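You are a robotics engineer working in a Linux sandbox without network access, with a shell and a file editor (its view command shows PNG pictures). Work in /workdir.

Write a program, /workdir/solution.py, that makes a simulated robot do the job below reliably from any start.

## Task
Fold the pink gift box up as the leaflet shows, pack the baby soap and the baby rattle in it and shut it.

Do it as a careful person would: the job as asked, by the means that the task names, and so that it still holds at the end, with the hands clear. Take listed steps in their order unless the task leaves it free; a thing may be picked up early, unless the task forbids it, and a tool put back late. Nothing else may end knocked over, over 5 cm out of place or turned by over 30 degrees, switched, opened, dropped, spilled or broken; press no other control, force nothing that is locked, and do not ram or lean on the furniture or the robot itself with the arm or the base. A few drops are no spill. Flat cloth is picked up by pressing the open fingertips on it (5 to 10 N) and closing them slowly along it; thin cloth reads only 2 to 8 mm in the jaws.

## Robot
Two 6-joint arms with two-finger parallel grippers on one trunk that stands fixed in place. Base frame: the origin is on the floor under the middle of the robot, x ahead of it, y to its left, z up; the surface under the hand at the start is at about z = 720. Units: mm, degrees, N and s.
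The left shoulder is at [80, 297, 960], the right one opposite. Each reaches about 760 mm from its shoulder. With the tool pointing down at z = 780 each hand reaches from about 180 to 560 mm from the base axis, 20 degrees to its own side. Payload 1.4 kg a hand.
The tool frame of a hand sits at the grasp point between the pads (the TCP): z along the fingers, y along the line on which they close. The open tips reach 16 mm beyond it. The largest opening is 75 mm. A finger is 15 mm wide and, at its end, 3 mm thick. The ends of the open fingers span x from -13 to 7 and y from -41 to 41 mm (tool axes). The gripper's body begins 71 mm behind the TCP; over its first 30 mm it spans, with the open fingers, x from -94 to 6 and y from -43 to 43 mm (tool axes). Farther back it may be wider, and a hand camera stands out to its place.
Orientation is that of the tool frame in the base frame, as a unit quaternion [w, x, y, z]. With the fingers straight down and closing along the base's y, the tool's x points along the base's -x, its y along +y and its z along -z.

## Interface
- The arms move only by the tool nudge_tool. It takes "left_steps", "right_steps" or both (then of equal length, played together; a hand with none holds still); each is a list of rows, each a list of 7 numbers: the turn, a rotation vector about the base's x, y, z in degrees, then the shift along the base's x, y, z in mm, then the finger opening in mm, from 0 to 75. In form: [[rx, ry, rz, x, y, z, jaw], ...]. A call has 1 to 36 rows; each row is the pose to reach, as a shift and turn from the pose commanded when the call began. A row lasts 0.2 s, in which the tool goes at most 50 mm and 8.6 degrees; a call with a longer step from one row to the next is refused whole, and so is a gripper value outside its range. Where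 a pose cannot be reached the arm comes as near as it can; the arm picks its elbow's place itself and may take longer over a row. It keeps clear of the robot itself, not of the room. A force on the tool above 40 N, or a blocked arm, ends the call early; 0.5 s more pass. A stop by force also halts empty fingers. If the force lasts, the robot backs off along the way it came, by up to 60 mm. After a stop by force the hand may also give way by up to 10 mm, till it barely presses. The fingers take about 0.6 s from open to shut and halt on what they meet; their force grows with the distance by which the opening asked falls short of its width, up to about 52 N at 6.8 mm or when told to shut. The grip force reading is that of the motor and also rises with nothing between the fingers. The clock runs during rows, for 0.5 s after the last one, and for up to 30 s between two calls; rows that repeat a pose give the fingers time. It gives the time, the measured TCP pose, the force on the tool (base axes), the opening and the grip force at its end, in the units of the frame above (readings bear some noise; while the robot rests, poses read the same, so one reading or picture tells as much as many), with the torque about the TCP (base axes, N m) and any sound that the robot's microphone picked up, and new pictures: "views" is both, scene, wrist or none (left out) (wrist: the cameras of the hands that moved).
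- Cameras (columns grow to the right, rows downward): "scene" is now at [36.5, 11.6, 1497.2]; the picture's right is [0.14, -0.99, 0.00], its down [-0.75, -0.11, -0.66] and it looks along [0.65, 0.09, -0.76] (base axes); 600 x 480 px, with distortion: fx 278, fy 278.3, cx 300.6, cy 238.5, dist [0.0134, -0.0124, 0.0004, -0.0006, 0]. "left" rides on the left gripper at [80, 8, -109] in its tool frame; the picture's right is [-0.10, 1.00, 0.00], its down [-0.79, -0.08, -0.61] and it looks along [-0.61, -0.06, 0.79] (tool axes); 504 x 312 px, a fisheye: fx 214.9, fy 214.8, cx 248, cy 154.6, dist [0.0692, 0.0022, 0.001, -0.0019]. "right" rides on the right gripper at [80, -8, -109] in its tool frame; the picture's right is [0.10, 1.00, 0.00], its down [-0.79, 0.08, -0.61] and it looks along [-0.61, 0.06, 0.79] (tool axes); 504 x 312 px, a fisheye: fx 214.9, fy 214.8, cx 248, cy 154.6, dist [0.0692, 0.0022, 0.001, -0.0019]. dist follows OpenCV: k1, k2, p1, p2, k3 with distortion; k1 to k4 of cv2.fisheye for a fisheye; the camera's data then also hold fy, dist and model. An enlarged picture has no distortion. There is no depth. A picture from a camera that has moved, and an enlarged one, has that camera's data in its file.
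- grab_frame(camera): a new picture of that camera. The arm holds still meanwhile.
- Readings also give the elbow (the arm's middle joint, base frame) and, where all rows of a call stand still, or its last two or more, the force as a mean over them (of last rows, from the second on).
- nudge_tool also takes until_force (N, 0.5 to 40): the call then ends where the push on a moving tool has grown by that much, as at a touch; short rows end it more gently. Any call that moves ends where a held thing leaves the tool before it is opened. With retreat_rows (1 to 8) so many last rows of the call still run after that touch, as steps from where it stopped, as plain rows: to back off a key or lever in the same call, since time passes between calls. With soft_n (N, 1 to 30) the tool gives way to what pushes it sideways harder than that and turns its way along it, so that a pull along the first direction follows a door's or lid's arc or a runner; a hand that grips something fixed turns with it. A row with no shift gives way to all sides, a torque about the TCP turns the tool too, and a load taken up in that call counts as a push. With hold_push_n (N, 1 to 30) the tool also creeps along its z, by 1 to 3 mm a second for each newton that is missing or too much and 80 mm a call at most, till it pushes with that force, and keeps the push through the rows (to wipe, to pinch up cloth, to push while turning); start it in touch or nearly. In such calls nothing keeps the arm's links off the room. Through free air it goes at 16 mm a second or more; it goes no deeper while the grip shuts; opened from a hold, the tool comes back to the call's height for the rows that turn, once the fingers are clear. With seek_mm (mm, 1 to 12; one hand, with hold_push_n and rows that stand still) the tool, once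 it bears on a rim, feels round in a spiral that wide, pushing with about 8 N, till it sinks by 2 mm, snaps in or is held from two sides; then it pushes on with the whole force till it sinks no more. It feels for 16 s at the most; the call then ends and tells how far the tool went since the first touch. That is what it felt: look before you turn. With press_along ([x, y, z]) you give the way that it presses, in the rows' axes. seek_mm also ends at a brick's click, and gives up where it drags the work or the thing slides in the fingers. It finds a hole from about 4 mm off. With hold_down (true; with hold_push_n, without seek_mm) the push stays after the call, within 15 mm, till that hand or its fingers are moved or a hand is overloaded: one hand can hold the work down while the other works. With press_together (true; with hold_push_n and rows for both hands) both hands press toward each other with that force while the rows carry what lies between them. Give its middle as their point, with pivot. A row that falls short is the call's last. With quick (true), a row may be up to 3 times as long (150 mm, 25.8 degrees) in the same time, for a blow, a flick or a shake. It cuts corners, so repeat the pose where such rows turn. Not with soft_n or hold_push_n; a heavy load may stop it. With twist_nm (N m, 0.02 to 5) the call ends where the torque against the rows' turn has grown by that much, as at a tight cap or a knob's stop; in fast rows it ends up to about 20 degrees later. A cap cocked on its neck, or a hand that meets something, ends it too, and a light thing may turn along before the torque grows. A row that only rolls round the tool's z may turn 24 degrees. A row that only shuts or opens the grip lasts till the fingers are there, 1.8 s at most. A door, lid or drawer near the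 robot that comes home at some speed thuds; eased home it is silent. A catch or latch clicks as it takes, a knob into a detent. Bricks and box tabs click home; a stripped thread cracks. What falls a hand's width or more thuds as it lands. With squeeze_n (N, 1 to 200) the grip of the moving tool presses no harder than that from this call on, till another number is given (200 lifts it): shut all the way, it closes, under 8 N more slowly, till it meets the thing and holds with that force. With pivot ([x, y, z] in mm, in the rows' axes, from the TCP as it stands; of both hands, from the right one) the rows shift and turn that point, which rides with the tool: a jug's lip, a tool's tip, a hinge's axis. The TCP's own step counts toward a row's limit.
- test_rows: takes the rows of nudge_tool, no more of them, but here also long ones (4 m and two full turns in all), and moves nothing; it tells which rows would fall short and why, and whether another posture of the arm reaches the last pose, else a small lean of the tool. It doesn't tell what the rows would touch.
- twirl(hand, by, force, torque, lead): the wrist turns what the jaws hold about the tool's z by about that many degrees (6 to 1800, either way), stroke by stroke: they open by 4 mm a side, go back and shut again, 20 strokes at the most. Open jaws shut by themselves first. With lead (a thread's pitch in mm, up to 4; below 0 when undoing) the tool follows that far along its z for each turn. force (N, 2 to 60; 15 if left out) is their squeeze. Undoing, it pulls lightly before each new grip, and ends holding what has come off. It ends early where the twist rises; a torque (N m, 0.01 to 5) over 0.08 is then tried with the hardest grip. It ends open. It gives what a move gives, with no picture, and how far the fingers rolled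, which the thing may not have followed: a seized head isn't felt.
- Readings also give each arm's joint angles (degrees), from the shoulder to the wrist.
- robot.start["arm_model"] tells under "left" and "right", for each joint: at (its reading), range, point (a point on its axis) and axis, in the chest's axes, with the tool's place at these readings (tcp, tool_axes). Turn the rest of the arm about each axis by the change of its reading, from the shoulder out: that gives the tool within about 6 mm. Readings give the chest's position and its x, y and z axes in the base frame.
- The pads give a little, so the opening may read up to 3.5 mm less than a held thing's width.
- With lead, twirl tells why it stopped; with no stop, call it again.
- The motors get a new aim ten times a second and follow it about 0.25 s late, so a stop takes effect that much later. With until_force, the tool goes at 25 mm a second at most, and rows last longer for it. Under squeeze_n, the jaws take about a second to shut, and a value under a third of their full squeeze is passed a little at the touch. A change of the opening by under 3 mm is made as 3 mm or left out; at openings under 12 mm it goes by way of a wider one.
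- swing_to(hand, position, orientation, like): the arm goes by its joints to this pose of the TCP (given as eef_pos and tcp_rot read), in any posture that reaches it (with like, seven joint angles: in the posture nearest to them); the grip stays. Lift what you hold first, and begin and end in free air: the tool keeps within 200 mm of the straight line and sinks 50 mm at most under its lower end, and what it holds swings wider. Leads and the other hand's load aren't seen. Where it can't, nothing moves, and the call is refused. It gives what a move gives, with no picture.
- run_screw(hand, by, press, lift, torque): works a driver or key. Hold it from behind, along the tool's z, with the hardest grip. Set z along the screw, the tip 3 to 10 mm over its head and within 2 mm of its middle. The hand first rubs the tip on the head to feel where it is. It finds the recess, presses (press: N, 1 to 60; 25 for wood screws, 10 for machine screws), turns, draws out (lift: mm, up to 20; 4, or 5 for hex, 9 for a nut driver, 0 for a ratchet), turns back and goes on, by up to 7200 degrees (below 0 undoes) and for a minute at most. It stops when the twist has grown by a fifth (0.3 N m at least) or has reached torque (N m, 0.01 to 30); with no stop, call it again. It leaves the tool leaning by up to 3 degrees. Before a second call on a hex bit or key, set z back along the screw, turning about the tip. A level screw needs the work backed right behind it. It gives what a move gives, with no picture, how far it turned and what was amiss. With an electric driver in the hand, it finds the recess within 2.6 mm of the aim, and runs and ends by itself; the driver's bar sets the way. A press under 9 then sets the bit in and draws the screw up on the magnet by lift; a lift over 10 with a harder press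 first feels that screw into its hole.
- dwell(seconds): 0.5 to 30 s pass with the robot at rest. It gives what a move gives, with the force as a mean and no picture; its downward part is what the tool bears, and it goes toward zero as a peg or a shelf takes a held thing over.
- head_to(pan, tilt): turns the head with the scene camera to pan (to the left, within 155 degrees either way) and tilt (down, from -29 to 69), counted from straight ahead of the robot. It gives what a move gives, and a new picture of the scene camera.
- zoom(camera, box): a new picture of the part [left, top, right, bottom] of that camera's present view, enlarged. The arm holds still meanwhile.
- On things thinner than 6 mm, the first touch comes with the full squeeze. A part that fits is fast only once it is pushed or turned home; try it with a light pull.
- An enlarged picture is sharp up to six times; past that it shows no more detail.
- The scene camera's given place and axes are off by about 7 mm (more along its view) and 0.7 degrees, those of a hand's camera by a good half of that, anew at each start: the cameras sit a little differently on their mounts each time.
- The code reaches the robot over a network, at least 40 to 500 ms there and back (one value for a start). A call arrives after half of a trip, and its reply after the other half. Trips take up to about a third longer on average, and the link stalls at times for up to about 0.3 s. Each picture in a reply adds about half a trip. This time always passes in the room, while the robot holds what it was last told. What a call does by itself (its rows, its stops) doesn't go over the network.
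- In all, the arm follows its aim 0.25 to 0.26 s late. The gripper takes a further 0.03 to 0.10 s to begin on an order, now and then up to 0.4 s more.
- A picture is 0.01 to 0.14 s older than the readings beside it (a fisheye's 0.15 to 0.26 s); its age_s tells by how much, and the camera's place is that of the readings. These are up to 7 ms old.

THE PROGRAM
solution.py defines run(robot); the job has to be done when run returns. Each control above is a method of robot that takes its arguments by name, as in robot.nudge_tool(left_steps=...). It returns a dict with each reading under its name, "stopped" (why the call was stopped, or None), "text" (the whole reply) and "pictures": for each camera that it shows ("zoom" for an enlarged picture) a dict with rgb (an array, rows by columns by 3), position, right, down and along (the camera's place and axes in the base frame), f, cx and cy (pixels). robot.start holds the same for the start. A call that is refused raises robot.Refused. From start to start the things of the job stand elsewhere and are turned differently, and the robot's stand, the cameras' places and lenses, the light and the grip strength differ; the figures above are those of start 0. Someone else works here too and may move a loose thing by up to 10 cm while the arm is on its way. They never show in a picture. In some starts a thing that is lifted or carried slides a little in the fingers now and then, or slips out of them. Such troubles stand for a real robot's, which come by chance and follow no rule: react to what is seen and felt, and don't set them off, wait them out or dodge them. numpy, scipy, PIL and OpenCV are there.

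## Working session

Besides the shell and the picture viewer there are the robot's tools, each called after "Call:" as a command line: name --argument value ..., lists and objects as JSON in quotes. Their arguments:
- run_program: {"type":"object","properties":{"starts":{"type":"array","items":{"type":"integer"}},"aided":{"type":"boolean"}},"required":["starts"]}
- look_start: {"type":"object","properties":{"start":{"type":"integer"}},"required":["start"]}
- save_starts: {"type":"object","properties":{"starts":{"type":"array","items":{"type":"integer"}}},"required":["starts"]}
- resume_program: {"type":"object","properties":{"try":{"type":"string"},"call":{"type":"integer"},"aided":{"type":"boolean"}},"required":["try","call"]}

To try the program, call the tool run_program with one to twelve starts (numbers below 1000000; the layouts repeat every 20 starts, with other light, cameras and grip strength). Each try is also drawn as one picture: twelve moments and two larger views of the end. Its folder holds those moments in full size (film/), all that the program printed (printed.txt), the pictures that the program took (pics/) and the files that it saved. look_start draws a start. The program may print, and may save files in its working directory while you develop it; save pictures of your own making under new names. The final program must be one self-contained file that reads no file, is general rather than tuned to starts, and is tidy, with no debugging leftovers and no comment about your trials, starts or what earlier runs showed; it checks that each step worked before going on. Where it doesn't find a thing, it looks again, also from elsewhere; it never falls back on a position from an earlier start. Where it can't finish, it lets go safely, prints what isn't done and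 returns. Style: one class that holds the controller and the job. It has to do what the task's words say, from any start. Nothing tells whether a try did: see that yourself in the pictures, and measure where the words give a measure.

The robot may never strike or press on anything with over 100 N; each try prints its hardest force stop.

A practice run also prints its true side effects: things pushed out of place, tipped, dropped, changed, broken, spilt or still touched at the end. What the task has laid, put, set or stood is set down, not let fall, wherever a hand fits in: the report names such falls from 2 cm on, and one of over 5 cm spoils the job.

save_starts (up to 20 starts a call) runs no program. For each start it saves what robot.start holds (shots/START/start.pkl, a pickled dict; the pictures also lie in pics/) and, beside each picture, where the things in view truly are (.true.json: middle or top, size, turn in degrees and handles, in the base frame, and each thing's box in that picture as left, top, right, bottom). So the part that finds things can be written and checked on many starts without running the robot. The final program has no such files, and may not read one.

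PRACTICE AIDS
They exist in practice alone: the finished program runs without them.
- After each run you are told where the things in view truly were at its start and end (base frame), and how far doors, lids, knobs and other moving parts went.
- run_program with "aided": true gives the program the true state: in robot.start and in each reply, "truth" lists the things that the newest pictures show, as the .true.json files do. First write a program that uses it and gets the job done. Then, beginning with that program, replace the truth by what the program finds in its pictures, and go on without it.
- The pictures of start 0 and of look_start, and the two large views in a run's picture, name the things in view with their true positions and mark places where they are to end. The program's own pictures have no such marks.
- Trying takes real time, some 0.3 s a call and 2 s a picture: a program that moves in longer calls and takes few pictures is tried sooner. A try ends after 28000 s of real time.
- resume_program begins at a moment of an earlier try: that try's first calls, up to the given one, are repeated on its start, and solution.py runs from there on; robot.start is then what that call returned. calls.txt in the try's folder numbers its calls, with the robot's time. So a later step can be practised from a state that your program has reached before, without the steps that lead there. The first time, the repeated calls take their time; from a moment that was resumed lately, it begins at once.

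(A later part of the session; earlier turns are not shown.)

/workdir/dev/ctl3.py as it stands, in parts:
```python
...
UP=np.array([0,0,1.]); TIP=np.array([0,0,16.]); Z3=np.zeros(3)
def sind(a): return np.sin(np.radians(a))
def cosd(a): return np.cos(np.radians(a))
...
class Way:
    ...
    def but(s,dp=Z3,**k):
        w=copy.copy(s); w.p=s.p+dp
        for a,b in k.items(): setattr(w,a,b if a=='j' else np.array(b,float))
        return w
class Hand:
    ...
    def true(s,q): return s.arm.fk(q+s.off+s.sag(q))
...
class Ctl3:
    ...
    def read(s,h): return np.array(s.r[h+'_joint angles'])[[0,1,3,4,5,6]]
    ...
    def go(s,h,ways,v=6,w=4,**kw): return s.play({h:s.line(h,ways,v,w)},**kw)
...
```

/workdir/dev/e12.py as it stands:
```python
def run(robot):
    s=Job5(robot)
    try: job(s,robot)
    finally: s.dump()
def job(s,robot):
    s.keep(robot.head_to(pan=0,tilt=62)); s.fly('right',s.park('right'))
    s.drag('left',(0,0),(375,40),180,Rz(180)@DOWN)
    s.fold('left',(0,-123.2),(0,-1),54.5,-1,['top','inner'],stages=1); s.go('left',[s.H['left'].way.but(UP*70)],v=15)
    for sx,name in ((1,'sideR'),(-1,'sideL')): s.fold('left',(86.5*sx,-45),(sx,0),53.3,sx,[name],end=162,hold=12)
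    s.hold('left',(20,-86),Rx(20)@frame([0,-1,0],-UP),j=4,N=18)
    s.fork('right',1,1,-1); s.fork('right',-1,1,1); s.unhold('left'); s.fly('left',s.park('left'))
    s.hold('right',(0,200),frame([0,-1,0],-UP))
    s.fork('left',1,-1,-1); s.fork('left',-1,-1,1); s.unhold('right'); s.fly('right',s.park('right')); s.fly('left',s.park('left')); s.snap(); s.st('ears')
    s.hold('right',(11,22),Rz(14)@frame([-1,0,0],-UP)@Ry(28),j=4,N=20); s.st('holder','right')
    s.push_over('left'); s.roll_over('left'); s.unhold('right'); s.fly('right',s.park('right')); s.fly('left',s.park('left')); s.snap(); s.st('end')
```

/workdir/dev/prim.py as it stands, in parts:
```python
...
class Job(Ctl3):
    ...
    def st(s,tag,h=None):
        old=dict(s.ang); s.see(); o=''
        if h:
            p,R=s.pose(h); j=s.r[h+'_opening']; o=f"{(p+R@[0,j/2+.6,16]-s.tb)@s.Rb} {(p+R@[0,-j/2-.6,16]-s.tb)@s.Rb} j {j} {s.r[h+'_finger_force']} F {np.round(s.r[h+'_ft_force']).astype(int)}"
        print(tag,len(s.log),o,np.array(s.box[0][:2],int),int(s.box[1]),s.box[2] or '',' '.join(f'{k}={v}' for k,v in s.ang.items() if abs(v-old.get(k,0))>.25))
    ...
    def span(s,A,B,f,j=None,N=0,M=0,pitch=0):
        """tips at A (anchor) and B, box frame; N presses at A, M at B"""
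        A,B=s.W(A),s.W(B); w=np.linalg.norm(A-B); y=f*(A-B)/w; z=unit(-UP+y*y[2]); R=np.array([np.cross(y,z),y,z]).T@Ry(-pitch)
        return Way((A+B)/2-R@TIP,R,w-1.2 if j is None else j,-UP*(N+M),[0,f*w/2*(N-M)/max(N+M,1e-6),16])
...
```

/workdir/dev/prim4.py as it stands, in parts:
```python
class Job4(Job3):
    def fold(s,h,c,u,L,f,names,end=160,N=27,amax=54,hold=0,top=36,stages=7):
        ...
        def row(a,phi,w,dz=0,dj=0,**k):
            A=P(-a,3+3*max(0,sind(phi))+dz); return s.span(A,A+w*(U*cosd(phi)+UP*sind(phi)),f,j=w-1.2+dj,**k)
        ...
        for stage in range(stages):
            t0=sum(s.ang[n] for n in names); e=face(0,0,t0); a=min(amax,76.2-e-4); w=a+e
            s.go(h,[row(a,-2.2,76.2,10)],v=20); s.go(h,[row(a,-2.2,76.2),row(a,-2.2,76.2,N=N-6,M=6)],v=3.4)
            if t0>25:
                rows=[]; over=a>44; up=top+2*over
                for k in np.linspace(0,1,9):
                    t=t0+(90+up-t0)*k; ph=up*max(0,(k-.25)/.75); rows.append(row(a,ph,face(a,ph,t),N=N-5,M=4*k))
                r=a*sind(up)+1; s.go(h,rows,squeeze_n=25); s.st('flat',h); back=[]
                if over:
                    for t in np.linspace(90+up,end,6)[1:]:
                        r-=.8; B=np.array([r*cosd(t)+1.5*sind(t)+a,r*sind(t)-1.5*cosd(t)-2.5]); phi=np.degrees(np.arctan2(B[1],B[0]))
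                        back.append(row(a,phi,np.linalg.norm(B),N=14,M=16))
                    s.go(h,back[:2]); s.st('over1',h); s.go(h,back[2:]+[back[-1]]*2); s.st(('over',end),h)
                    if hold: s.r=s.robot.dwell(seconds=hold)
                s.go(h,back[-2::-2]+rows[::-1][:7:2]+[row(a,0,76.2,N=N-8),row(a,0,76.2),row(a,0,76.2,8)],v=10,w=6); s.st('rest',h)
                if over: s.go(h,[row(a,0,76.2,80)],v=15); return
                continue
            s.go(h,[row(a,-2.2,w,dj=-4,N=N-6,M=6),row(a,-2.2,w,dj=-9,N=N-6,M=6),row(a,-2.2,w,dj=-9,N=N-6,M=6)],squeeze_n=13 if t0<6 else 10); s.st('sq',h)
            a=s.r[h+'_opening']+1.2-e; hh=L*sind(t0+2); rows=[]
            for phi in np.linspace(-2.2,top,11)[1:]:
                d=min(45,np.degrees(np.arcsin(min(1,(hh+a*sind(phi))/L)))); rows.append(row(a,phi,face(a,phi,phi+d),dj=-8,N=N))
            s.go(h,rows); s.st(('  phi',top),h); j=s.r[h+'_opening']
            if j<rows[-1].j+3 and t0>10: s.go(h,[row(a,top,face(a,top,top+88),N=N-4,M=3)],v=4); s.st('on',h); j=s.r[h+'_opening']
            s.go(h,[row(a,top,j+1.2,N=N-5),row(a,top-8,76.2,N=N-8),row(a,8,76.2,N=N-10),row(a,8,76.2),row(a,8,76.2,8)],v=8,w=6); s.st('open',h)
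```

```bash
cd /workdir && cut -c1-200 runs/027_start0/printed.txt; python3 dev/mont.py l 3 500; grep -n zoom runs/027_start0/calls.txt
```

```text
dragged 6  [379  47] 179  
sq 10 [   6.  -176.8   -0.3] [   6.  -105.9    2.3] j 69.8 7.8 F [-2  3 31] [379  48] 179  top=0.3
('  phi', 36) 11 [   5.2 -159.4   42.3] [   5.9 -109.     5.5] j 61.2 5.9 F [-2  2 29] [379  48] 179  inner=35.6 top=14.2
open 12 [  -0.2 -184.6   20.8] [  -0.2 -109.6   10.1] j 74.5 0.0 F [-2  0 -2] [379  48] 179  inner=12.6 top=0.7
sq 17 [ 72.  -50.1   2.5] [139.9 -49.9   0.7] j 66.7 13.7 F [-5 -1 31] [378  48] 179  sideR=0.5
('  phi', 36) 18 [ 77.5 -50.3   6.3] [124.  -49.5  41.1] j 56.9 5.3 F [-3  2 28] [378  48] 179  sideR=45.6
open 19 [ 74.4 -43.4  11.9] [149.8 -43.5  22.5] j 74.9 0.1 F [ 0  0 -2] [379  48] 179  sideR=18.7
sq 22 [ 67.7 -50.7   2.3] [137.  -50.7   0.1] j 68.2 8.5 F [-4  1 29] [378  48] 179  sideR=19.0
('  phi', 36) 23 [ 71.1 -48.9   6.1] [114.8 -48.5  38.2] j 53.0 2.9 F [-2  1 29] [379  48] 179  sideR=75.7
open 24 [ 66.  -42.9  11.1] [141.3 -43.2  21.5] j 74.9 0.1 F [ 0  0 -2] [378  48] 179  sideR=37.0
flat 27 [ 62.5 -49.6   6.2] [ 79.9 -49.3  19.4] j 20.7 0.1 F [-4  2 28] [378  48] 179  sideR=124.8
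rest 28 [ 59.3 -45.3  10. ] [135.4 -45.4  10. ] j 74.9 0.1 F [ 1  1 -3] [378  48] 179  sideR=64.2
flat 31 [ 38.2 -45.9   6.4] [ 67.5 -45.4  29.1] j 35.9 0.0 F [-5  2 29] [377  48] 179  sideR=130.5
over1 32 [ 41.5 -44.5   6.5] [ 67.7 -44.8  23.4] j 30.0 1.9 F [ 2 -1 28] [377  48] 179  earFR=-11.6 sideR=140.7 earBR=-11.6
('over', 162) 33 [ 52.7 -45.4   5.7] [ 75.8 -45.3  14. ] j 23.4 5.3 F [ 0  0 26] [377  48] 179  earFR=-21.5 sideR=143.9 earBR=-21.5
rest 34 [ 45.3 -44.7   9.9] [121.  -44.8  10.4] j 74.5 0.1 F [ 0  0 -2] [378  48] 179  earFR=-7.8 sideR=85.1 earBR=-7.8
sq 39 [-138.7  -43.4    1.8] [-65.8 -43.5   4. ] j 71.8 13.0 F [ 4 -1 26] [378  48] 179  sideL=0.6
('  phi', 36) 40 [-120.1  -45.2   41. ] [-68.3 -44.9   4.8] j 62.0 5.8 F [ 5 -1 24] [378  48] 179  sideL=48.2
open 41 [-145.4  -46.1   17.1] [-70.4 -46.4   6.7] j 74.5 0.0 F [ 0 -1 -3] [377  48] 179  sideL=19.6
sq 44 [-135.5  -43.6    1.3] [-63.3 -43.8   3.7] j 71.0 9.0 F [ 3 -1 26] [378  48] 179  sideL=20.1
('  phi', 36) 45 [-110.5  -44.5   36.7] [-64.2 -44.3   4.8] j 55.0 5.5 F [ 2  0 24] [378  48] 179  sideL=73.9
open 46 [-140.4  -48.1   19.2] [-64.9 -48.3   9.6] j 74.9 0.0 F [ 2 -1 -2] [377  47] 179  sideL=34.8
flat 49 [-74.3 -44.4  17.7] [-55.9 -44.3   5.1] j 21.1 0.2 F [ 4 -1 24] [377  47] 179  sideL=128.7
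rest 50 [-135.7  -45.5    6.7] [-59.6 -45.3   7.2] j 74.9 0.0 F [ 1 -2 -3] [377  47] 179  sideL=65.4
flat 53 [-60.4 -46.   23.1] [-29.3 -46.4   0.9] j 37.1 0.1 F [ 2  1 27] [378  47] 179  sideL=133.4
over1 54 [-61.1 -48.2  18.8] [-34.  -48.6   1.8] j 30.8 2.7 F [-3  1 32] [378  47] 179  earFL=-14.9 sideL=142.3 earBL=-14.9
('over', 162) 55 [-70.4 -47.5   8.7] [-47.2 -47.3   0.5] j 23.4 5.5 F [-1  1 28] [378  47] 179  earFL=-23.3 sideL=144.6 earBL=-23.3
rest 56 [-115.   -47.2    9. ] [-38.9 -47.2  10. ] j 74.9 0.1 F [ 2 -1 -2] [377  47] 179  earFL=-8.9 sideL=85.6 earBL=-8.9
in 63 [71.6 90.4 34.4] [77.6 94.2 34.5] j 5.9 0.4 F [-4 -1  0] [377  47] 179  front=0.4 sideR=90.2 back=-0.7 earBR=23.5
max 64 [84.5 31.5 34.1] [77.7 33.6 34. ] j 5.9 0.9 F [ 3  4 -1] [377  47] 179  front=-0.0 sideR=82.0 back=-0.0 earBR=159.9
rest 65 [52.2 50.8 92.3] [53.9 78.4 92.1] j 26.5 0.0 F [-1  0 -3] [377  47] 179  earBR=88.5
in 68 [-87.  106.5  28.3] [-93.7 106.5  28.2] j 5.5 0.2 F [ 8  4 -1] [377  47] 179  earBL=0.1
max 69 [-77.1  15.4  32.1] [-70.4  17.6  32.2] j 5.9 2.7 F [-4 -3  0] [377  47] 179  sideL=84.5 earBL=158.6
rest 70 [-42.8  50.8  90.8] [-44.3  78.4  90.4] j 26.5 0.0 F [ 0  0 -2] [377  47] 179  sideL=85.9 earBL=87.9
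in 78 [ 76.4 -97.3  35.2] [ 70.1 -93.4  35.1] j 6.2 1.7 F [-3  0  1] [377  47] 179 1 earFR=25.7 sideR=87.0 back=0.5
max 79 [ 76.8 -31.3  33. ] [ 83.9 -29.1  32.9] j 6.2 1.3 F [ 3 -4  1] [377  47] 179  earFR=157.3 sideR=81.5 back=-0.0
rest 80 [ 53.9 -80.   94.6] [ 52.4 -52.8  94.6] j 26.1 0.0 F [-1  0 -2] [377  47] 179  earFR=86.2 sideR=83.8
in 83 [ -97.1 -110.1   30. ] [ -81.5 -110.1   29.9] j 14.4 0.3 F [ 6 -2 -2] [377  47] 179  earFL=-5.4
max 84 [-72.3 -20.2  33. ] [-79. -18.  33.] j 5.9 2.7 F [-5  4  1] [377  47] 179  earFL=158.2 sideL=82.7 flap=0.4
rest 85 [-46.3 -82.   90.5] [-44.8 -54.7  90.2] j 26.1 0.1 F [-1 -1 -2] [377  47] 179  earFL=87.6 sideL=84.3
ears 88  [377  47] 179  
holder 91 [ 9.9 19.4  5.7] [14.5 20.5  5.7] j 3.5 0.1 F [-3 -4 26] [378  48] 179  
under 94 [   2.5 -167.     4.3] [   2.4 -134.6   37.1] j 44.9 0.5 F [ 4  1 -2] [378  48] 179  
30 95 [   4.5 -141.3   51.2] [   4.1 -108.8   84.3] j 45.2 1.8 F [ 3  3 -2] [378  48] 179  inner=26.1 top=10.0 front=20.4
up 96 [  2.7 -56.9  88.2] [  3.1 -25.  121.9] j 45.2 0.8 F [ 4  2 -2] [378  48] 179  inner=21.7 top=7.4 front=87.1 earFR=89.1 earFL=89.2
('top', 30) 97 [  3.1 -36.8  79.4] [  3.9  -5.3 113.1] j 44.9 0.1 F [0 3 5] [378  48] 179  inner=34.7 top=22.8 front=91.0 earFR=96.5 earFL=97.4
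('top', 60) 98 [  2.7 -30.8  60.7] [ 3.7  1.1 93.4] j 44.5 0.0 F [0 0 7] [378  48] 179  inner=36.2 top=57.8 front=89.8 earFR=95.6 earFL=95.0 sideR=83.8
('top', 90) 99 [  2.1 -35.7  46. ] [ 2.4 -2.9 77.8] j 44.5 0.1 F [ 2  0 11] [378  48] 179  inner=67.9 front=90.4 earFR=93.7 earFL=93.7 sideR=85.7 sideL=85.7
more 100 [  1.6 -38.7  45.3] [ 1.5 -6.5 77.1] j 44.1 0.1 F [-1 -3 14] [378  48] 179  inner=61.5 top=67.1 front=86.9 earFR=89.2 earFL=89.2 sideR=86.5 sideL=86.5
rest 101 [   1.  -117.    60.7] [  0.4 -84.6  93.6] j 44.9 0.1 F [-4 -1  2] [378  48] 179  inner=33.4 top=34.0 front=45.4 earFR=86.9 earFL=87.6 sideR=85.8
up 103 [  2.8 -66.7  39. ] [  2.9 -13.9  93.9] j 74.9 1.5 F [ 0  6 -2] [378  48] 179  front=90.5 earFR=91.5 earFL=91.6
90 104 [  2.  -66.4  40. ] [  2.2 -25.8  61.1] j 44.5 1.2 F [-3  6  2] [378  48] 179  inner=43.9 top=47.8 earFR=92.7 earFL=93.3
135 105 [  1.1 -66.2  29.2] [  1.4 -30.3  29.8] j 34.7 4.2 F [-3  6  8] [378  48] 179  inner=77.9 top=60.8 earFR=93.1 sideR=86.3
NOTE ['stopped in row 2 (left hand): the held thing left the tool; the commanded pose is now the measured one']
160 107 [  0.5 -66.5  11.8] [  0.4 -42.7  12. ] j 22.6 3.0 F [0 2 6] [378  48] 179  inner=101.7 top=62.3 front=90.0 earFR=90.8 earFL=90.8 sideR=87.6 sideL=87.6
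NOTE ['stopped in row 1 (left hand): the held thing left the tool; the commanded pose is now the measured one']
170 109 [  0.5 -66.9   6.3] [  0.5 -48.1   6.4] j 17.6 2.9 F [0 2 6] [378  48] 179  inner=109.6 top=60.7 front=89.5 earFR=89.6 earFL=89.6 sideR=88.1 sideL=88.1
180 110 [ -0.  -66.4   5.7] [ -0.1 -56.6   5.6] j 8.6 44.2 F [2 0 3] [378  48] 179  inner=117.3 top=62.4 front=90.4 earFR=89.9 earFL=89.9
home 111 [ -0.5 -66.1   6.2] [ -0.5 -56.3   6.1] j 8.6 44.2 F [ 3  0 11] [378  48] 179  
open 112 [ -0.1 -68.5   7.4] [ -0.1 -50.1   7.2] j 17.2 1.3 F [-4  2  0] [378  48] 179  inner=114.2 top=56.3 front=89.7 earFR=89.6 earFL=89.6
away 113 [  1.7 -72.9  94.4] [  1.6 -51.8  93.9] j 19.9 0.0 F [-1  0 -2] [379  47] 179  inner=66.8 top=34.4 front=51.8 earFR=86.9 earFL=87.6 sideR=85.8 sideL=86.3
end 116  [379  48] 179  
/workdir/runs/027_start0 9
92:92 304.5 s zoom
100:100 324.0 s zoom
102:102 328.2 s zoom
106:106 333.4 s zoom
109:109 338.9 s zoom
116:116 352.9 s zoom
121:121 358.3 s zoom
129:129 376.3 s zoom
```

View /workdir/pics/m.png

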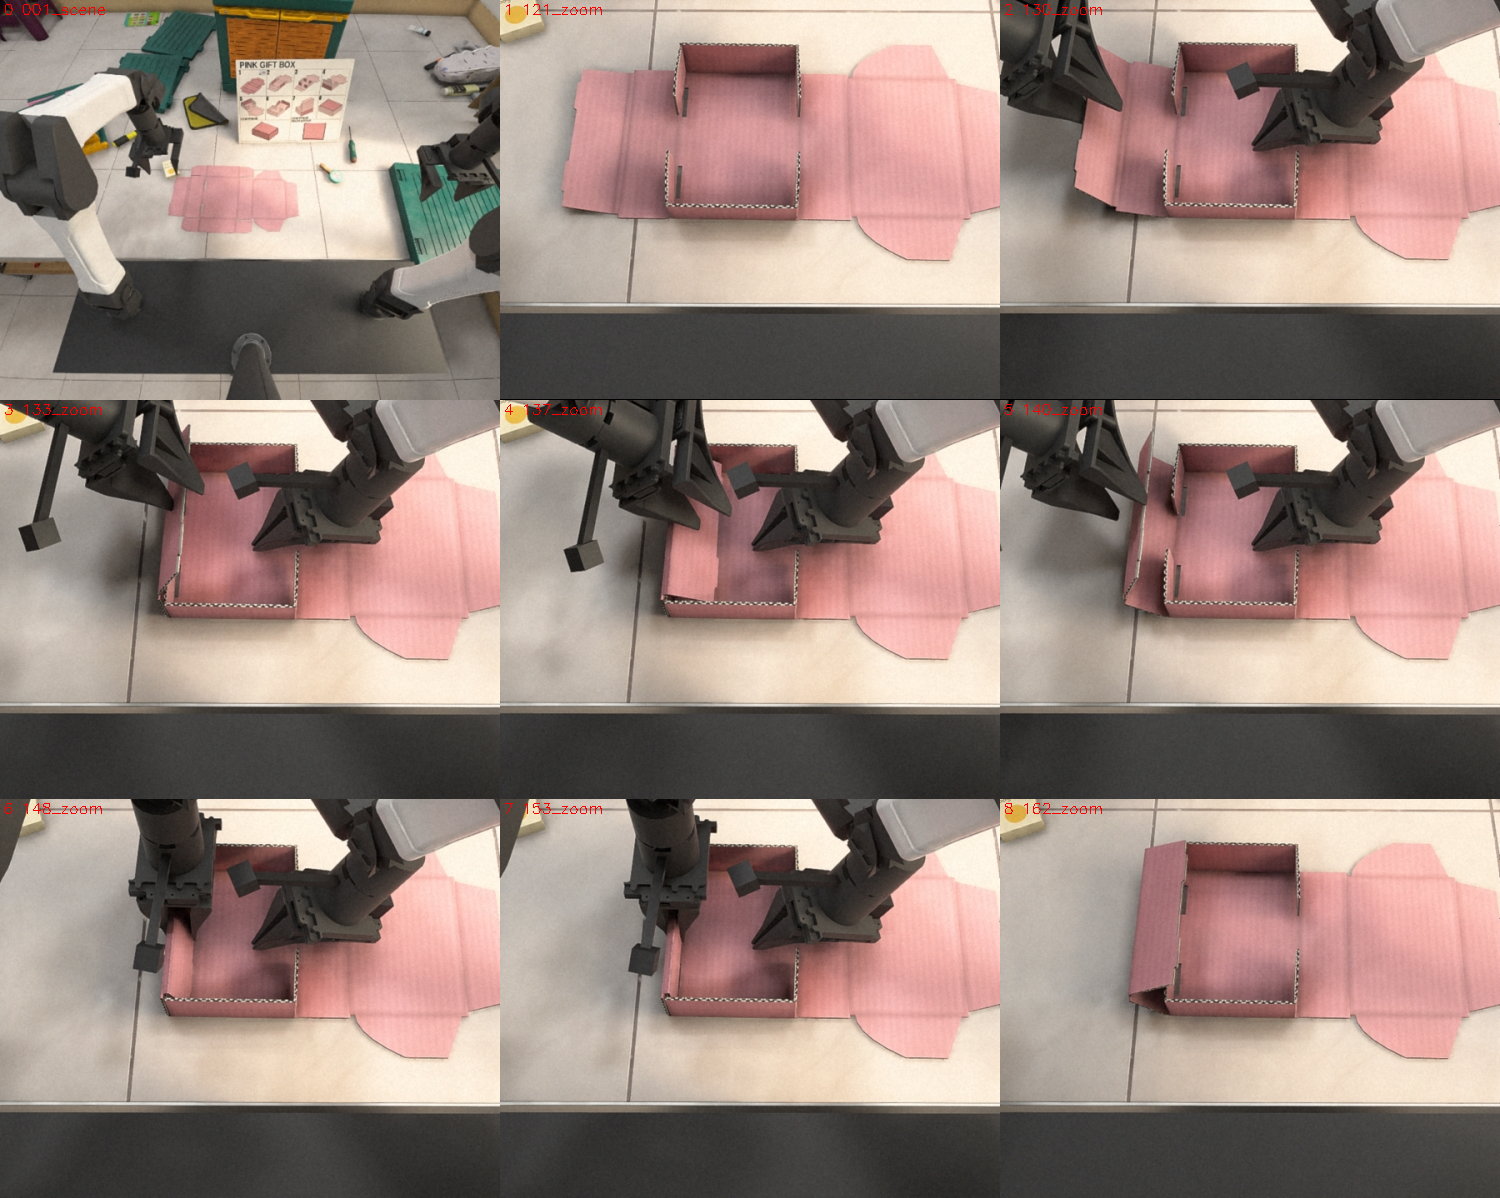

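```bash
cd /workdir && cat dev/model.py; python3 -c "
import json
for t in json.load(open('shots/0/pics/000_scene.true.json')) if isinstance(json.load(open('shots/0/pics/000_scene.true.json')),list) else json.load(open('shots/0/pics/000_scene.true.json')).get('things',[]):
    print({k:v for k,v in t.items() if k!='box'})
" | cut -c1-330 | head -24
```

```text
TH=3.0; TABLE=720.
def _mirror(half): return half+[(-x,y) for x,y in half[::-1]]
def _panels():
    P={'base':(None,None,None,[(86.5,-66.7),(86.5,66.7),(-86.5,66.7),(-86.5,-66.7)],[])}
    for k,sx in (('R',1),('L',-1)):
        P['side'+k]=('base',(86.5*sx,0),(0,-sx),[(86.5*sx,-63.6),(139.8*sx,-63.6),(139.8*sx,63.6),(86.5*sx,63.6)],[1])
        for e,sy in (('F',-1),('B',1)):
            P['ear'+e+k]=('side'+k,(0,63.4*sy),(sy,0),[(x*sx,y*sy) for x,y in ((90,63.4),(90,122.4),(128,122.4),(138,103),(138,63.4))],[0,1,2,3])
    P['front']=('base',(0,-66.7),(-1,0),_mirror([(86.6,-66.7),(88.2,-72),(88.2,-119.9)]),[1,3])
    P['top']=('front',(0,-119.9),(-1,0),_mirror([(83.6,-119.9),(83.3,-126.6)]),[])
    P['inner']=('top',(0,-126.6),(-1,0),_mirror([(83.3,-126.6),(80.6,-177.7),(65,-177.7),(63.5,-180.7),(31.5,-180.7),(30,-177.7)]),[0,1,3,5,7,9,10])
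    P['back']=('base',(0,66.7),(1,0),_mirror([(86.4,66.7),(86.4,119.8)]),[0,2])
    P['lid']=('back',(0,119.8),(1,0),_mirror([(82.3,119.8),(82.3,242.6)]),[])
    for k,sx in (('R',1),('L',-1)):
        P['wing'+k]=('lid',(82*sx,0),(0,-sx),[(x*sx,y) for x,y in ((82.3,125.7),(91.9,127.4),(101.2,133.3),(109.8,143.3),(118.4,156.5),(127.3,174.5),(127.3,217.4),(82.3,235.2))],[0,1,2,3,4,5,6])
    P['flap']=('lid',(0,242.6),(1,0),_mirror([(78,242.6),(66.7,286.2)]),[0,1,2])
    return P
PANELS=_panels(); NAMES=list(PANELS)
SLOTS=[[(29.3*s,-62.7),(66*s,-62.7),(66*s,-58),(29.3*s,-58)] for s in (1,-1)]
def frames(ang):
    """Place of each panel in the box frame: flat point -> R @ point + t."""
    F={}
    for n,(par,piv,ax,_,_) in PANELS.items():
        if par is None: F[n]=(np.eye(3),np.zeros(3)); continue
        R=cv2.Rodrigues(np.array([*ax,0.])*np.radians(ang.get(n,0.)))[0]; p=np.array([*piv,TH/2])
        Rp,tp=F[par]; F[n]=(Rp@R,Rp@(p-R@p)+tp)
    return F
def inside(poly,x,y):
    c=np.zeros(x.shape,bool)
    for (x0,y0),(x1,y1) in zip(poly,poly[1:]+poly[:1]):
        if y0!=y1: c^=((y0>y)!=(y1>y))&(x<x0+(y-y0)*(x1-x0)/(y1-y0))
    return c
def _samples(step=4.):
    out=[]
    def add(n,poly,edges,hole=False):
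        a=np.array(poly,float); b=np.roll(a,-1,0); sg=np.sign((a[:,0]*b[:,1]-a[:,1]*b[:,0]).sum())*(-1 if hole else 1)
        for i in edges:
            d=b[i]-a[i]; L=np.linalg.norm(d); d/=L; m=max(1,int(L/step))
            for k in range(m): out.append([NAMES.index(n),*(a[i]+d*L*(k+.5)/m),*d,sg*d[1],-sg*d[0]])
    for n,v in PANELS.items(): add(n,v[3],v[4])
    for s in SLOTS: add('base',s,[0,2],True)
    return np.array(out)
SAMPLES=_samples()
def cast(F,eye,P):
    """Per panel, the ray parameter (1 at P) at which the rays from eye through P meet it; inf where they miss."""
    T=np.full((len(NAMES),len(P)),np.inf)
    for i,n in enumerate(NAMES):
        R,t=F[n]; e=(eye-t)@R; d=(P-eye)@R
        z=TH if e[2]>TH/2 else 0.
        k=(z-e[2])/np.where(abs(d[:,2])<1e-6,1e-6,d[:,2])
        ok=(k>0)&inside(PANELS[n][3],e[0]+k*d[:,0],e[1]+k*d[:,1])
        if n=='base':
            for s in SLOTS: ok&=~inside(s,e[0]+k*d[:,0],e[1]+k*d[:,1])
        T[i,ok]=k[ok]
    return T
def edge_points(F,eye,S=None):
    """Cut edges on the faces turned to the eye: points, tangents, outward normals, facing."""
    S=SAMPLES if S is None else S
    R=np.array([F[n][0] for n in NAMES]); t=np.array([F[n][1] for n in NAMES]); i=S[:,0].astype(int)
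    up=np.einsum('ij,ij->i',eye-t,R[:,:,2])>TH/2
    p=np.c_[S[:,1:3],TH*up[i]]
    P=np.einsum('nij,nj->ni',R[i],p)+t[i]
    return P,np.einsum('nij,nj->ni',R[i][:,:,:2],S[:,3:5]),np.einsum('nij,nj->ni',R[i][:,:,:2],S[:,5:7]),R[i][:,:,2],p
def magenta(rgb):
    f=rgb.astype(np.float32)
    return f[...,0]+f[...,2]-2*f[...,1]
{'name': 'pink gift box', 'centre': [429.0, 115.0, 721.0], 'size': [173.0, 133.0, 3.0], 'yaw': 178.0, 'tilt': 0, 'foot_top_z': [720.0, 723.0]}
{'name': 'baby soap', 'centre': [547.0, 313.0, 729.0], 'size': [50.0, 76.0, 19.0], 'yaw': 113.0, 'tilt': 0, 'foot_top_z': [720.0, 739.0]}
{'name': 'pink gift box inside', 'top': [429.0, 113.0, 723.0], 'size': [146.0, 96.0], 'yaw': 178.0}
{'name': 'baby rattle', 'centre': [533.0, -309.0, 729.0], 'size': [52.0, 106.0, 18.0], 'yaw': 130.0, 'tilt': 0, 'foot_top_z': [720.0, 738.0]}
{'name': 'pink gift box inner wall', 'centre': [434.0, 268.0, 721.0], 'handles': [[434.0, 286.0, 721.0]], 'moves': 'turns', 'axis': [1.0, -0.03, 0.0], 'pivot': [433.0, 241.0, 721.0], 'now': -0.0, 'shut_open': [90.0, 0.0]}
{'name': 'pink gift box wall top', 'centre': [433.0, 238.0, 721.0], 'moves': 'turns', 'axis': [1.0, -0.03, 0.0], 'pivot': [433.0, 235.0, 721.0], 'now': -0.0, 'shut_open': [90.0, 0.0]}
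{'name': 'pink gift box front wall', 'centre': [432.0, 208.0, 721.0], 'moves': 'turns', 'axis': [1.0, -0.03, 0.0], 'pivot': [431.0, 182.0, 721.0], 'now': -0.0, 'shut_open': [90.0, 0.0]}
{'name': 'pink gift box right front ear', 'centre': [319.0, 211.0, 721.0], 'handles': [[324.0, 234.0, 721.0]], 'moves': 'turns', 'axis': [1.0, -0.03, 0.0], 'pivot': [317.0, 182.0, 721.0], 'now': -0.0, 'shut_open': [90.0, 0.0]}
{'name': 'pink gift box left front ear', 'centre': [545.0, 204.0, 721.0], 'handles': [[535.0, 227.0, 721.0]], 'moves': 'turns', 'axis': [1.0, -0.03, 0.0], 'pivot': [545.0, 175.0, 721.0], 'now': -0.0, 'shut_open': [90.0, 0.0]}
{'name': 'pink gift box right side', 'centre': [316.0, 119.0, 721.0], 'moves': 'turns', 'axis': [0.03, 1.0, 0.0], 'pivot': [342.0, 118.0, 721.0], 'now': -0.0, 'shut_open': [90.0, 0.0]}
{'name': 'pink gift box left side', 'centre': [542.0, 112.0, 721.0], 'moves': 'turns', 'axis': [-0.03, -1.0, 0.0], 'pivot': [515.0, 112.0, 721.0], 'now': -0.0, 'shut_open': [90.0, 0.0]}
{'name': 'pink gift box back wall', 'centre': [426.0, 22.0, 721.0], 'moves': 'turns', 'axis': [-1.0, 0.03, 0.0], 'pivot': [427.0, 49.0, 721.0], 'now': -0.0, 'shut_open': [90.0, 0.0]}
{'name': 'pink gift box right back ear', 'centre': [313.0, 26.0, 721.0], 'handles': [[316.0, 4.0, 721.0]], 'moves': 'turns', 'axis': [-1.0, 0.03, 0.0], 'pivot': [313.0, 56.0, 721.0], 'now': 0.0, 'shut_open': [90.0, 0.0]}
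{'name': 'pink gift box left back ear', 'centre': [539.0, 19.0, 721.0], 'handles': [[528.0, -3.0, 721.0]], 'moves': 'turns', 'axis': [-1.0, 0.03, 0.0], 'pivot': [540.0, 48.0, 721.0], 'now': 0.0, 'shut_open': [90.0, 0.0]}
{'name': 'pink gift box lid', 'centre': [423.0, -66.0, 721.0], 'moves': 'turns', 'axis': [-1.0, 0.03, 0.0], 'pivot': [425.0, -4.0, 721.0], 'now': -0.0, 'shut_open': [90.0, 0.0]}
{'name': 'pink gift box right lid wing', 'centre': [321.0, -66.0, 721.0], 'handles': [[304.0, -78.0, 721.0]], 'moves': 'turns', 'axis': [0.03, 1.0, 0.0], 'pivot': [341.0, -63.0, 721.0], 'now': 0.0, 'shut_open': [90.0, 0.0]}
```

View /workdir/runs/027_start0/pics/121_zoom.png

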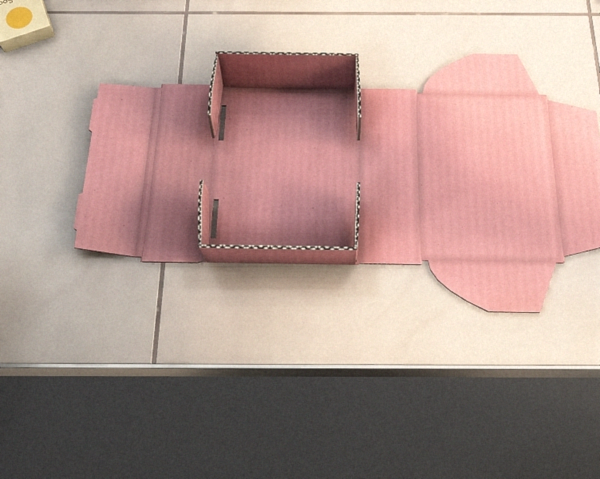

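```bash
cd /workdir
python3 - <<'E'
s=open('/workdir/dev/prim4.py').read()
a=s.index("                if over:\n"); b=s.index("                s.go(h,back[-2::-2]")
new='''                if over:
                    def press(t,M,phi=8,w=50):
                        B=P(r*cosd(t)+1.5*sind(t)+1,r*sind(t)-1.5*cosd(t)+2); return s.span(B-w*(U*cosd(phi)+UP*sind(phi)),B,f,M=M).but(F=-M*(UP+s.Rb@U*.35))
                    s.go(h,[press(132,9,25,50),press(138,13)],w=5); s.st('over1',h)
                    for t,M in ((144,18),(149,22),(153,26)):
                        s.go(h,[press(t,M)]*2); s.st(('over',t),h)
                    if hold: s.r=s.robot.dwell(seconds=hold); s.st('held',h)
                    s.go(h,[press(138,10),press(120,4),press(100,1),press(80,0),press(80,0).but(UP*60)],v=10); s.st('rest',h); return
'''
s=s[:a]+new+s[b:]
s=s.replace("                if over: s.go(h,[row(a,0,76.2,80)],v=15); return\n","")
open('/workdir/dev/prim4.py','w').write(s)
E
sed -i 's/hold=12/hold=6/' dev/e12.py
./b.sh dev/base.py dev/st0.py dev/ctl3.py dev/aid.py dev/prim.py dev/prim2.py dev/prim3.py dev/prim4.py dev/prim5.py dev/e12.py
python3 dev/dry.py 372 47 178 66 2>&1 | tail -3
```

```text
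ok 102
```

Call:
run_program --starts '[0]' --aided true

```text
start 0: the program crashed; ended at 116 s after 40 calls; force stops 0; side effects: gift box is still touched; gift box right side is still touched; picture: runs/028_start0/film.png
truly, at the start (base frame, mm): pink gift box middle [429.0, 115.0, 721.0], turned 178.0 degrees; baby soap middle [547.0, 313.0, 729.0], turned 113.0 degrees; pink gift box inside top [429.0, 113.0, 723.0], turned 178.0 degrees; baby rattle middle [533.0, -309.0, 729.0], turned 130.0 degrees; pink gift box inner wall middle [434.0, 268.0, 721.0], turned to -0.0 degrees (shut 90.0, open 0.0); pink gift box wall top middle [433.0, 238.0, 721.0], turned to -0.0 degrees (shut 90.0, open 0.0); pink gift box front wall middle [432.0, 208.0, 721.0], turned to -0.0 degrees (shut 90.0, open 0.0); pink gift box right front ear middle [319.0, 211.0, 721.0], turned to -0.0 degrees (shut 90.0, open 0.0); pink gift box left front ear middle [545.0, 204.0, 721.0], turned to -0.0 degrees (shut 90.0, open 0.0); pink gift box right side middle [316.0, 119.0, 721.0], turned to -0.0 degrees (shut 90.0, open 0.0); pink gift box left side middle [542.0, 112.0, 721.0], turned to -0.0 degrees (shut 90.0, open 0.0); pink gift box back wall middle [426.0, 22.0, 721.0], turned to -0.0 degrees (shut 90.0, open 0.0); pink gift box right back ear middle [313.0, 26.0, 721.0], turned to 0.0 degrees (shut 90.0, open 0.0); pink gift box left back ear middle [539.0, 19.0, 721.0], turned to 0.0 degrees (shut 90.0, open 0.0); pink gift box lid middle [423.0, -66.0, 721.0], turned to -0.0 degrees (shut 90.0, open 0.0); pink gift box right lid wing middle [321.0, -66.0, 721.0], turned to 0.0 degrees (shut 90.0, open 0.0)
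truly, at the end (base frame, mm): pink gift box middle [543.0, 2.0, 721.0], turned 172.0 degrees; baby soap middle [547.0, 313.0, 729.0], turned 113.0 degrees; pink gift box inside top [543.0, 1.0, 723.0], turned 172.0 degrees; baby rattle middle [538.0, -314.0, 729.0], turned 114.0 degrees; pink gift box right side middle [456.0, 14.0, 748.0], turned to 86.6 degrees (shut 90.0, open 0.0); pink gift box right front ear middle [468.0, 106.0, 748.0], turned to -0.1 degrees (shut 90.0, open 0.0); pink gift box front wall middle [556.0, 95.0, 722.0], turned to 0.0 degrees (shut 90.0, open 0.0); pink gift box wall top middle [559.0, 124.0, 722.0], turned to 2.0 degrees (shut 90.0, open 0.0); pink gift box inner wall middle [563.0, 153.0, 728.0], turned to 11.4 degrees (shut 90.0, open 0.0); pink gift box right back ear middle [444.0, -78.0, 748.0], turned to 0.0 degrees (shut 90.0, open 0.0); pink gift box back wall middle [531.0, -90.0, 721.0], turned to 0.0 degrees (shut 90.0, open 0.0); pink gift box left side middle [656.0, -13.0, 722.0], turned to 0.2 degrees (shut 90.0, open 0.0); pink gift box left front ear middle [667.0, 79.0, 722.0], turned to 0.0 degrees (shut 90.0, open 0.0); pink gift box left back ear middle [643.0, -104.0, 722.0], turned to 0.0 degrees (shut 90.0, open 0.0); pink gift box right lid wing middle [418.0, -167.0, 722.0], turned to 0.0 degrees (shut 90.0, open 0.0); pink gift box lid middle [520.0, -177.0, 722.0], turned to -0.0 degrees (shut 90.0, open 0.0)
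truly, parts that move: pink gift box inner wall turns from 90 (shut) to 0 (open) degrees: -0 at the start, -0.1 to 33.6 on the way, 11.4 at the end; pink gift box wall top turns from 90 (shut) to 0 (open) degrees: -0 at the start, -0 to 15.8 on the way, 2 at the end; pink gift box front wall turns from 90 (shut) to 0 (open) degrees: -0 at the start, -0.1 to -0 on the way, 0 at the end; pink gift box right front ear turns from 90 (shut) to 0 (open) degrees: -0 at the start, -0.1 to -0 on the way, -0.1 at the end; pink gift box left front ear turns from 90 (shut) to 0 (open) degrees: -0 at the start, -0 to -0 on the way, 0 at the end; pink gift box right side turns from 90 (shut) to 0 (open) degrees: -0 at the start, -0 to 132.2 on the way, 86.6 at the end; pink gift box left side turns from 90 (shut) to 0 (open) degrees: -0 at the start, -0 to 0.2 on the way, 0.2 at the end; pink gift box back wall turns from 90 (shut) to 0 (open) degrees: -0 at the start, -0 to -0 on the way, 0 at the end
[376  46] 178  sideR=47.3
open 24 [ 70.7 -43.2  11. ] [146.1 -43.4  21.7] j 74.9 0.2 F [-1  1 -3] [376  46] 178  sideR=19.7
sq 27 [ 68.6 -50.5   2.3] [137.6 -50.5   0.1] j 67.9 6.9 F [-4 -1 30] [376  46] 178  
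('  phi', 36) 28 [ 72.6 -49.4   6.4] [115.3 -48.8  39.1] j 52.6 6.6 F [-2  3 29] [376  46] 178  sideR=74.1
open 29 [ 68.6 -44.4   9.8] [143.9 -44.7  20.6] j 74.9 0.0 F [ 1 -1 -2] [376  46] 178  sideR=35.4
flat 32 [ 61.8 -49.3   6.3] [ 79.7 -49.   19.6] j 21.1 0.1 F [-4  1 28] [375  46] 178  sideR=125.0
rest 33 [ 60.  -44.8  10.1] [136.1 -44.9  10.3] j 74.9 0.1 F [ 0  1 -2] [375  46] 178  sideR=62.9
flat 36 [ 39.1 -46.3   6. ] [ 67.6 -45.9  27.8] j 34.7 0.1 F [-4  1 29] [375  46] 178  sideR=132.2
over1 37 [ 38.  -45.6   5.3] [ 88.1 -44.2   9.6] j 49.1 0.3 F [ 1 -1  5] [409  38] 175  sideR=95.7
('over', 144) 38 [ 38.4 -44.3   4.6] [ 88.7 -44.4   3.2] j 49.1 0.1 F [-11   4  12] [473  21] 174  sideR=85.8
('over', 149) 39 [ 38.1 -43.1   3.8] [ 88.4 -42.4   1. ] j 49.1 0.0 F [-12   3  16] [543   2] 172  sideR=86.6
Traceback (most recent call last):
  File "solution.py", line 404, in run
    try: job(s,robot)
         ~~~^^^^^^^^^
  File "solution.py", line 410, in job
    for sx,name in ((1,'sideR'),(-1,'sideL')): s.fold('left',(86.5*sx,-45),(sx,0),53.3,sx,[name],end=162,hold=6)
                                               ~~~~~~^^^^^^^^^^^^^^^^^^^^^^^^^^^^^^^^^^^^^^^^^^^^^^^^^^^^^^^^^^^
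  File "solution.py", line 358, in fold
    s.go(h,[press(t,M)]*2); s.st(('over',t),h)
    ~~~~^^^^^^^^^^^^^^^^^^
  File "solution.py", line 168, in go
    def go(s,h,ways,v=6,w=4,**kw): return s.play({h:s.line(h,ways,v,w)},**kw)
                                                    ~~~~~~^^^^^^^^^^^^
  File "solution.py", line 129, in line
    c=Way(a.p+(b.p-a.p)*k,rv(d*k)@a.R,a.j+(b.j-a.j)*k,a.F+(b.F-a.F)*k,a.at+(b.at-a.at)*k); q=H.solve(c.p,c.R,q); out.append((q,c))
                                                                                             ~~~~~~~^^^^^^^^^^^
  File "solution.py", line 114, in solve
    if e>1: raise RuntimeError(f'unreachable {s.name} {p} {qt} {e}')
            ^^^^^^^^^^^^^^^^^^^^^^^^^^^^^^^^^^^^^^^^^^^^^^^^^^^^^^^^
RuntimeError: unreachable left [486.8  58.4 749.9] [ 33.   88.4  10.7  87.8  86.5 -64.5] 2.368789911700442
```

```bash
cd /workdir && cut -c1-170 runs/028_start0/printed.txt | sed -n '11,42p'
```

```text
sq 27 [ 68.6 -50.5   2.3] [137.6 -50.5   0.1] j 67.9 6.9 F [-4 -1 30] [376  46] 178  
('  phi', 36) 28 [ 72.6 -49.4   6.4] [115.3 -48.8  39.1] j 52.6 6.6 F [-2  3 29] [376  46] 178  sideR=74.1
open 29 [ 68.6 -44.4   9.8] [143.9 -44.7  20.6] j 74.9 0.0 F [ 1 -1 -2] [376  46] 178  sideR=35.4
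flat 32 [ 61.8 -49.3   6.3] [ 79.7 -49.   19.6] j 21.1 0.1 F [-4  1 28] [375  46] 178  sideR=125.0
rest 33 [ 60.  -44.8  10.1] [136.1 -44.9  10.3] j 74.9 0.1 F [ 0  1 -2] [375  46] 178  sideR=62.9
flat 36 [ 39.1 -46.3   6. ] [ 67.6 -45.9  27.8] j 34.7 0.1 F [-4  1 29] [375  46] 178  sideR=132.2
over1 37 [ 38.  -45.6   5.3] [ 88.1 -44.2   9.6] j 49.1 0.3 F [ 1 -1  5] [409  38] 175  sideR=95.7
('over', 144) 38 [ 38.4 -44.3   4.6] [ 88.7 -44.4   3.2] j 49.1 0.1 F [-11   4  12] [473  21] 174  sideR=85.8
('over', 149) 39 [ 38.1 -43.1   3.8] [ 88.4 -42.4   1. ] j 49.1 0.0 F [-12   3  16] [543   2] 172  sideR=86.6
Traceback (most recent call last):
  File "solution.py", line 404, in run
    try: job(s,robot)
         ~~~^^^^^^^^^
  File "solution.py", line 410, in job
    for sx,name in ((1,'sideR'),(-1,'sideL')): s.fold('left',(86.5*sx,-45),(sx,0),53.3,sx,[name],end=162,hold=6)
                                               ~~~~~~^^^^^^^^^^^^^^^^^^^^^^^^^^^^^^^^^^^^^^^^^^^^^^^^^^^^^^^^^^^
  File "solution.py", line 358, in fold
    s.go(h,[press(t,M)]*2); s.st(('over',t),h)
    ~~~~^^^^^^^^^^^^^^^^^^
  File "solution.py", line 168, in go
    def go(s,h,ways,v=6,w=4,**kw): return s.play({h:s.line(h,ways,v,w)},**kw)
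                                                    ~~~~~~^^^^^^^^^^^^
  File "solution.py", line 129, in line
    c=Way(a.p+(b.p-a.p)*k,rv(d*k)@a.R,a.j+(b.j-a.j)*k,a.F+(b.F-a.F)*k,a.at+(b.at-a.at)*k); q=H.solve(c.p,c.R,q); out.append((q,c))
                                                                                             ~~~~~~~^^^^^^^^^^^
  File "solution.py", line 114, in solve
    if e>1: raise RuntimeError(f'unreachable {s.name} {p} {qt} {e}')
            ^^^^^^^^^^^^^^^^^^^^^^^^^^^^^^^^^^^^^^^^^^^^^^^^^^^^^^^^
```

```bash
cd /workdir
cut -c1-190 runs/023_start0/printed.txt; grep -n "over\|held\|flat\|rest" runs/020_start0/printed.txt | cut -c1-170
```

```text
start 0  [375  48] 179  
flat 4 [ 31.5 -47.1   6.4] [ 64.1 -47.   32.5] j 40.6 0.1 F [-5  3 29] [373  48] 180  sideR=131.2 sideL=71.3
over1 5 [ 35.5 -46.6   6.5] [ 63.9 -47.   25.2] j 32.8 2.5 F [ 2 -2 28] [373  48] 180  earFR=-16.0 earBR=-16.0 sideR=142.6
('over', 162) 6 [ 44.8 -46.4   5.7] [ 71.5 -46.5  15.9] j 27.3 5.7 F [ 2 -1 28] [373  48] 180  earFR=-28.2 earBR=-28.2 sideR=147.0
rest 7 [ 36.4 -45.    8.7] [112.5 -45.2   9. ] j 74.9 0.1 F [ 0 -1 -3] [373  48] 180  earFR=-13.3 earBR=-13.3 sideR=86.6
flat 12 [-60.5 -47.   27.3] [-25.1 -47.    1.7] j 42.5 0.1 F [ 2  1 28] [374  48] 179  sideL=130.5
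over1 13 [-59.6 -48.8  20.5] [-29.8 -48.9   1.9] j 33.9 2.7 F [-2  2 29] [374  48] 179  earFL=-15.3 sideL=142.5 earBL=-15.3
('over', 162) 14 [-68.4 -48.3  10.2] [-42.4 -48.    0.6] j 26.5 5.5 F [-1  0 28] [374  48] 179  earFL=-27.5 sideL=146.3 earBL=-27.5
rest 15 [-115.   -42.8    8.9] [-38.9 -44.1   8.6] j 74.9 0.0 F [ 3 -2 -2] [373  48] 180  earFL=-12.3 sideL=86.1 earBL=-12.3
end 17  [373  48] 180  
14:flat 30 [   0.7 -109.2   14.9] [  0.7 -87.5   0.2] j 25.0 0.1 F [-3  2 26] [378  50] 179  inner=118.9 top=14.6
15:('over', 145) 31 [   0.6 -106.6    9.4] [  0.4 -90.2   0.1] j 17.6 0.0 F [ 1 -2 27] [378  50] 179  inner=142.3 top=9.7
16:rest 33 [  -2.1 -168.5   84.1] [ -2.4 -92.4  84.6] j 74.9 0.0 F [ 0  0 -3] [378  50] 179  inner=74.5 top=5.2
26:flat 52 [ 49.9 -12.1  -0. ] [ 73.4 -12.   16.1] j 27.3 0.2 F [-5  2 27] [377  49] 179  sideR=124.0
27:('over', 135) 53 [ 50.5 -10.6   0.6] [ 71.8 -10.9  13.8] j 23.8 0.1 F [ 3 -2 26] [377  49] 179  sideR=131.5
28:held 53 [ 50.4 -10.9   0.3] [ 71.7 -11.2  13.4] j 23.8 0.2 F [ 0  0 26] [377  49] 179  sideR=131.8
29:rest 55 [49.3 -7.1 84.8] [125.4  -7.5  83.9] j 74.9 0.1 F [ 0  0 -2] [377  49] 179  sideR=78.2
39:flat 74 [-68.2 -12.   14.2] [-44.7 -11.9  -0.5] j 26.5 0.1 F [ 2  0 22] [375  48] 179  sideL=126.1
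40:('over', 135) 75 [-65.5 -14.8   6.7] [-44.5 -15.2  -5.4] j 23.0 0.0 F [-1  1 26] [375  48] 179  earFL=-0.4 sideL=134.2
41:rest 77 [-129.9  -10.4   81. ] [-53.8 -10.4  81.1] j 74.9 0.0 F [ 0  0 -2] [375  48] 179  sideL=71.4
```

```bash
cd /workdir && python3 - <<'E'
s=open('/workdir/dev/prim4.py').read()
a=s.index("                if over:\n"); b=s.index("                s.go(h,back[-2::-2]")
new='''                if over:
                    last=a>58
                    for t,M in ((134,9),(140,13),(145,17),(149,20),(152,23))[:5 if last else 3]:
                        B=np.array([r*cosd(t)+1.5*sind(t)+a,r*sind(t)-1.5*cosd(t)-2.5]); phi=np.degrees(np.arctan2(B[1],B[0]))
                        w=row(a,phi,np.linalg.norm(B),N=30-M,M=M); back.append(w.but(F=w.F-s.Rb@U*.18*M))
                        if t>134: s.go(h,back[-2:] if t==140 else back[-1:]); s.st(('over',t),h)
                    if last: s.r=s.robot.dwell(seconds=hold); s.st('held',h)
'''
s=s[:a]+new+s[b:]
s=s.replace("s.st('rest',h)\n                continue","s.st('rest',h)\n                if a>58: s.go(h,[row(a,0,76.2,80)],v=15); return\n                continue").replace('amax=54','amax=64')
open('/workdir/dev/prim4.py','w').write(s)
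E
cat dev/prim4.py | sed -n 8,26p
./b.sh dev/base.py dev/st0.py dev/ctl3.py dev/aid.py dev/prim.py dev/prim2.py dev/prim3.py dev/prim4.py dev/prim5.py dev/e12.py
python3 dev/dry.py 372 47 178 82 2>&1 | tail -3
```

```text
        for stage in range(stages):
            t0=sum(s.ang[n] for n in names); e=face(0,0,t0); a=min(amax,76.2-e-4); w=a+e
            s.go(h,[row(a,-2.2,76.2,10)],v=20); s.go(h,[row(a,-2.2,76.2),row(a,-2.2,76.2,N=N-6,M=6)],v=3.4)
            if t0>25:
                rows=[]; over=a>44; up=top+2*over
                for k in np.linspace(0,1,9):
                    t=t0+(90+up-t0)*k; ph=up*max(0,(k-.25)/.75); rows.append(row(a,ph,face(a,ph,t),N=N-5,M=4*k))
                r=a*sind(up)+1; s.go(h,rows,squeeze_n=25); s.st('flat',h); back=[]
                if over:
                    last=a>58
                    for t,M in ((134,9),(140,13),(145,17),(149,20),(152,23))[:5 if last else 3]:
                        B=np.array([r*cosd(t)+1.5*sind(t)+a,r*sind(t)-1.5*cosd(t)-2.5]); phi=np.degrees(np.arctan2(B[1],B[0]))
                        w=row(a,phi,np.linalg.norm(B),N=30-M,M=M); back.append(w.but(F=w.F-s.Rb@U*.18*M))
                        if t>134: s.go(h,back[-2:] if t==140 else back[-1:]); s.st(('over',t),h)
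                    if last: s.r=s.robot.dwell(seconds=hold); s.st('held',h)
                s.go(h,back[-2::-2]+rows[::-1][:7:2]+[row(a,0,76.2,N=N-8),row(a,0,76.2),row(a,0,76.2,8)],v=10,w=6); s.st('rest',h)
                if a>58: s.go(h,[row(a,0,76.2,80)],v=15); return
                continue
            s.go(h,[row(a,-2.2,w,dj=-4,N=N-6,M=6),row(a,-2.2,w,dj=-9,N=N-6,M=6),row(a,-2.2,w,dj=-9,N=N-6,M=6)],squeeze_n=13 if t0<6 else 10); s.st('sq',h)
ok 106
```

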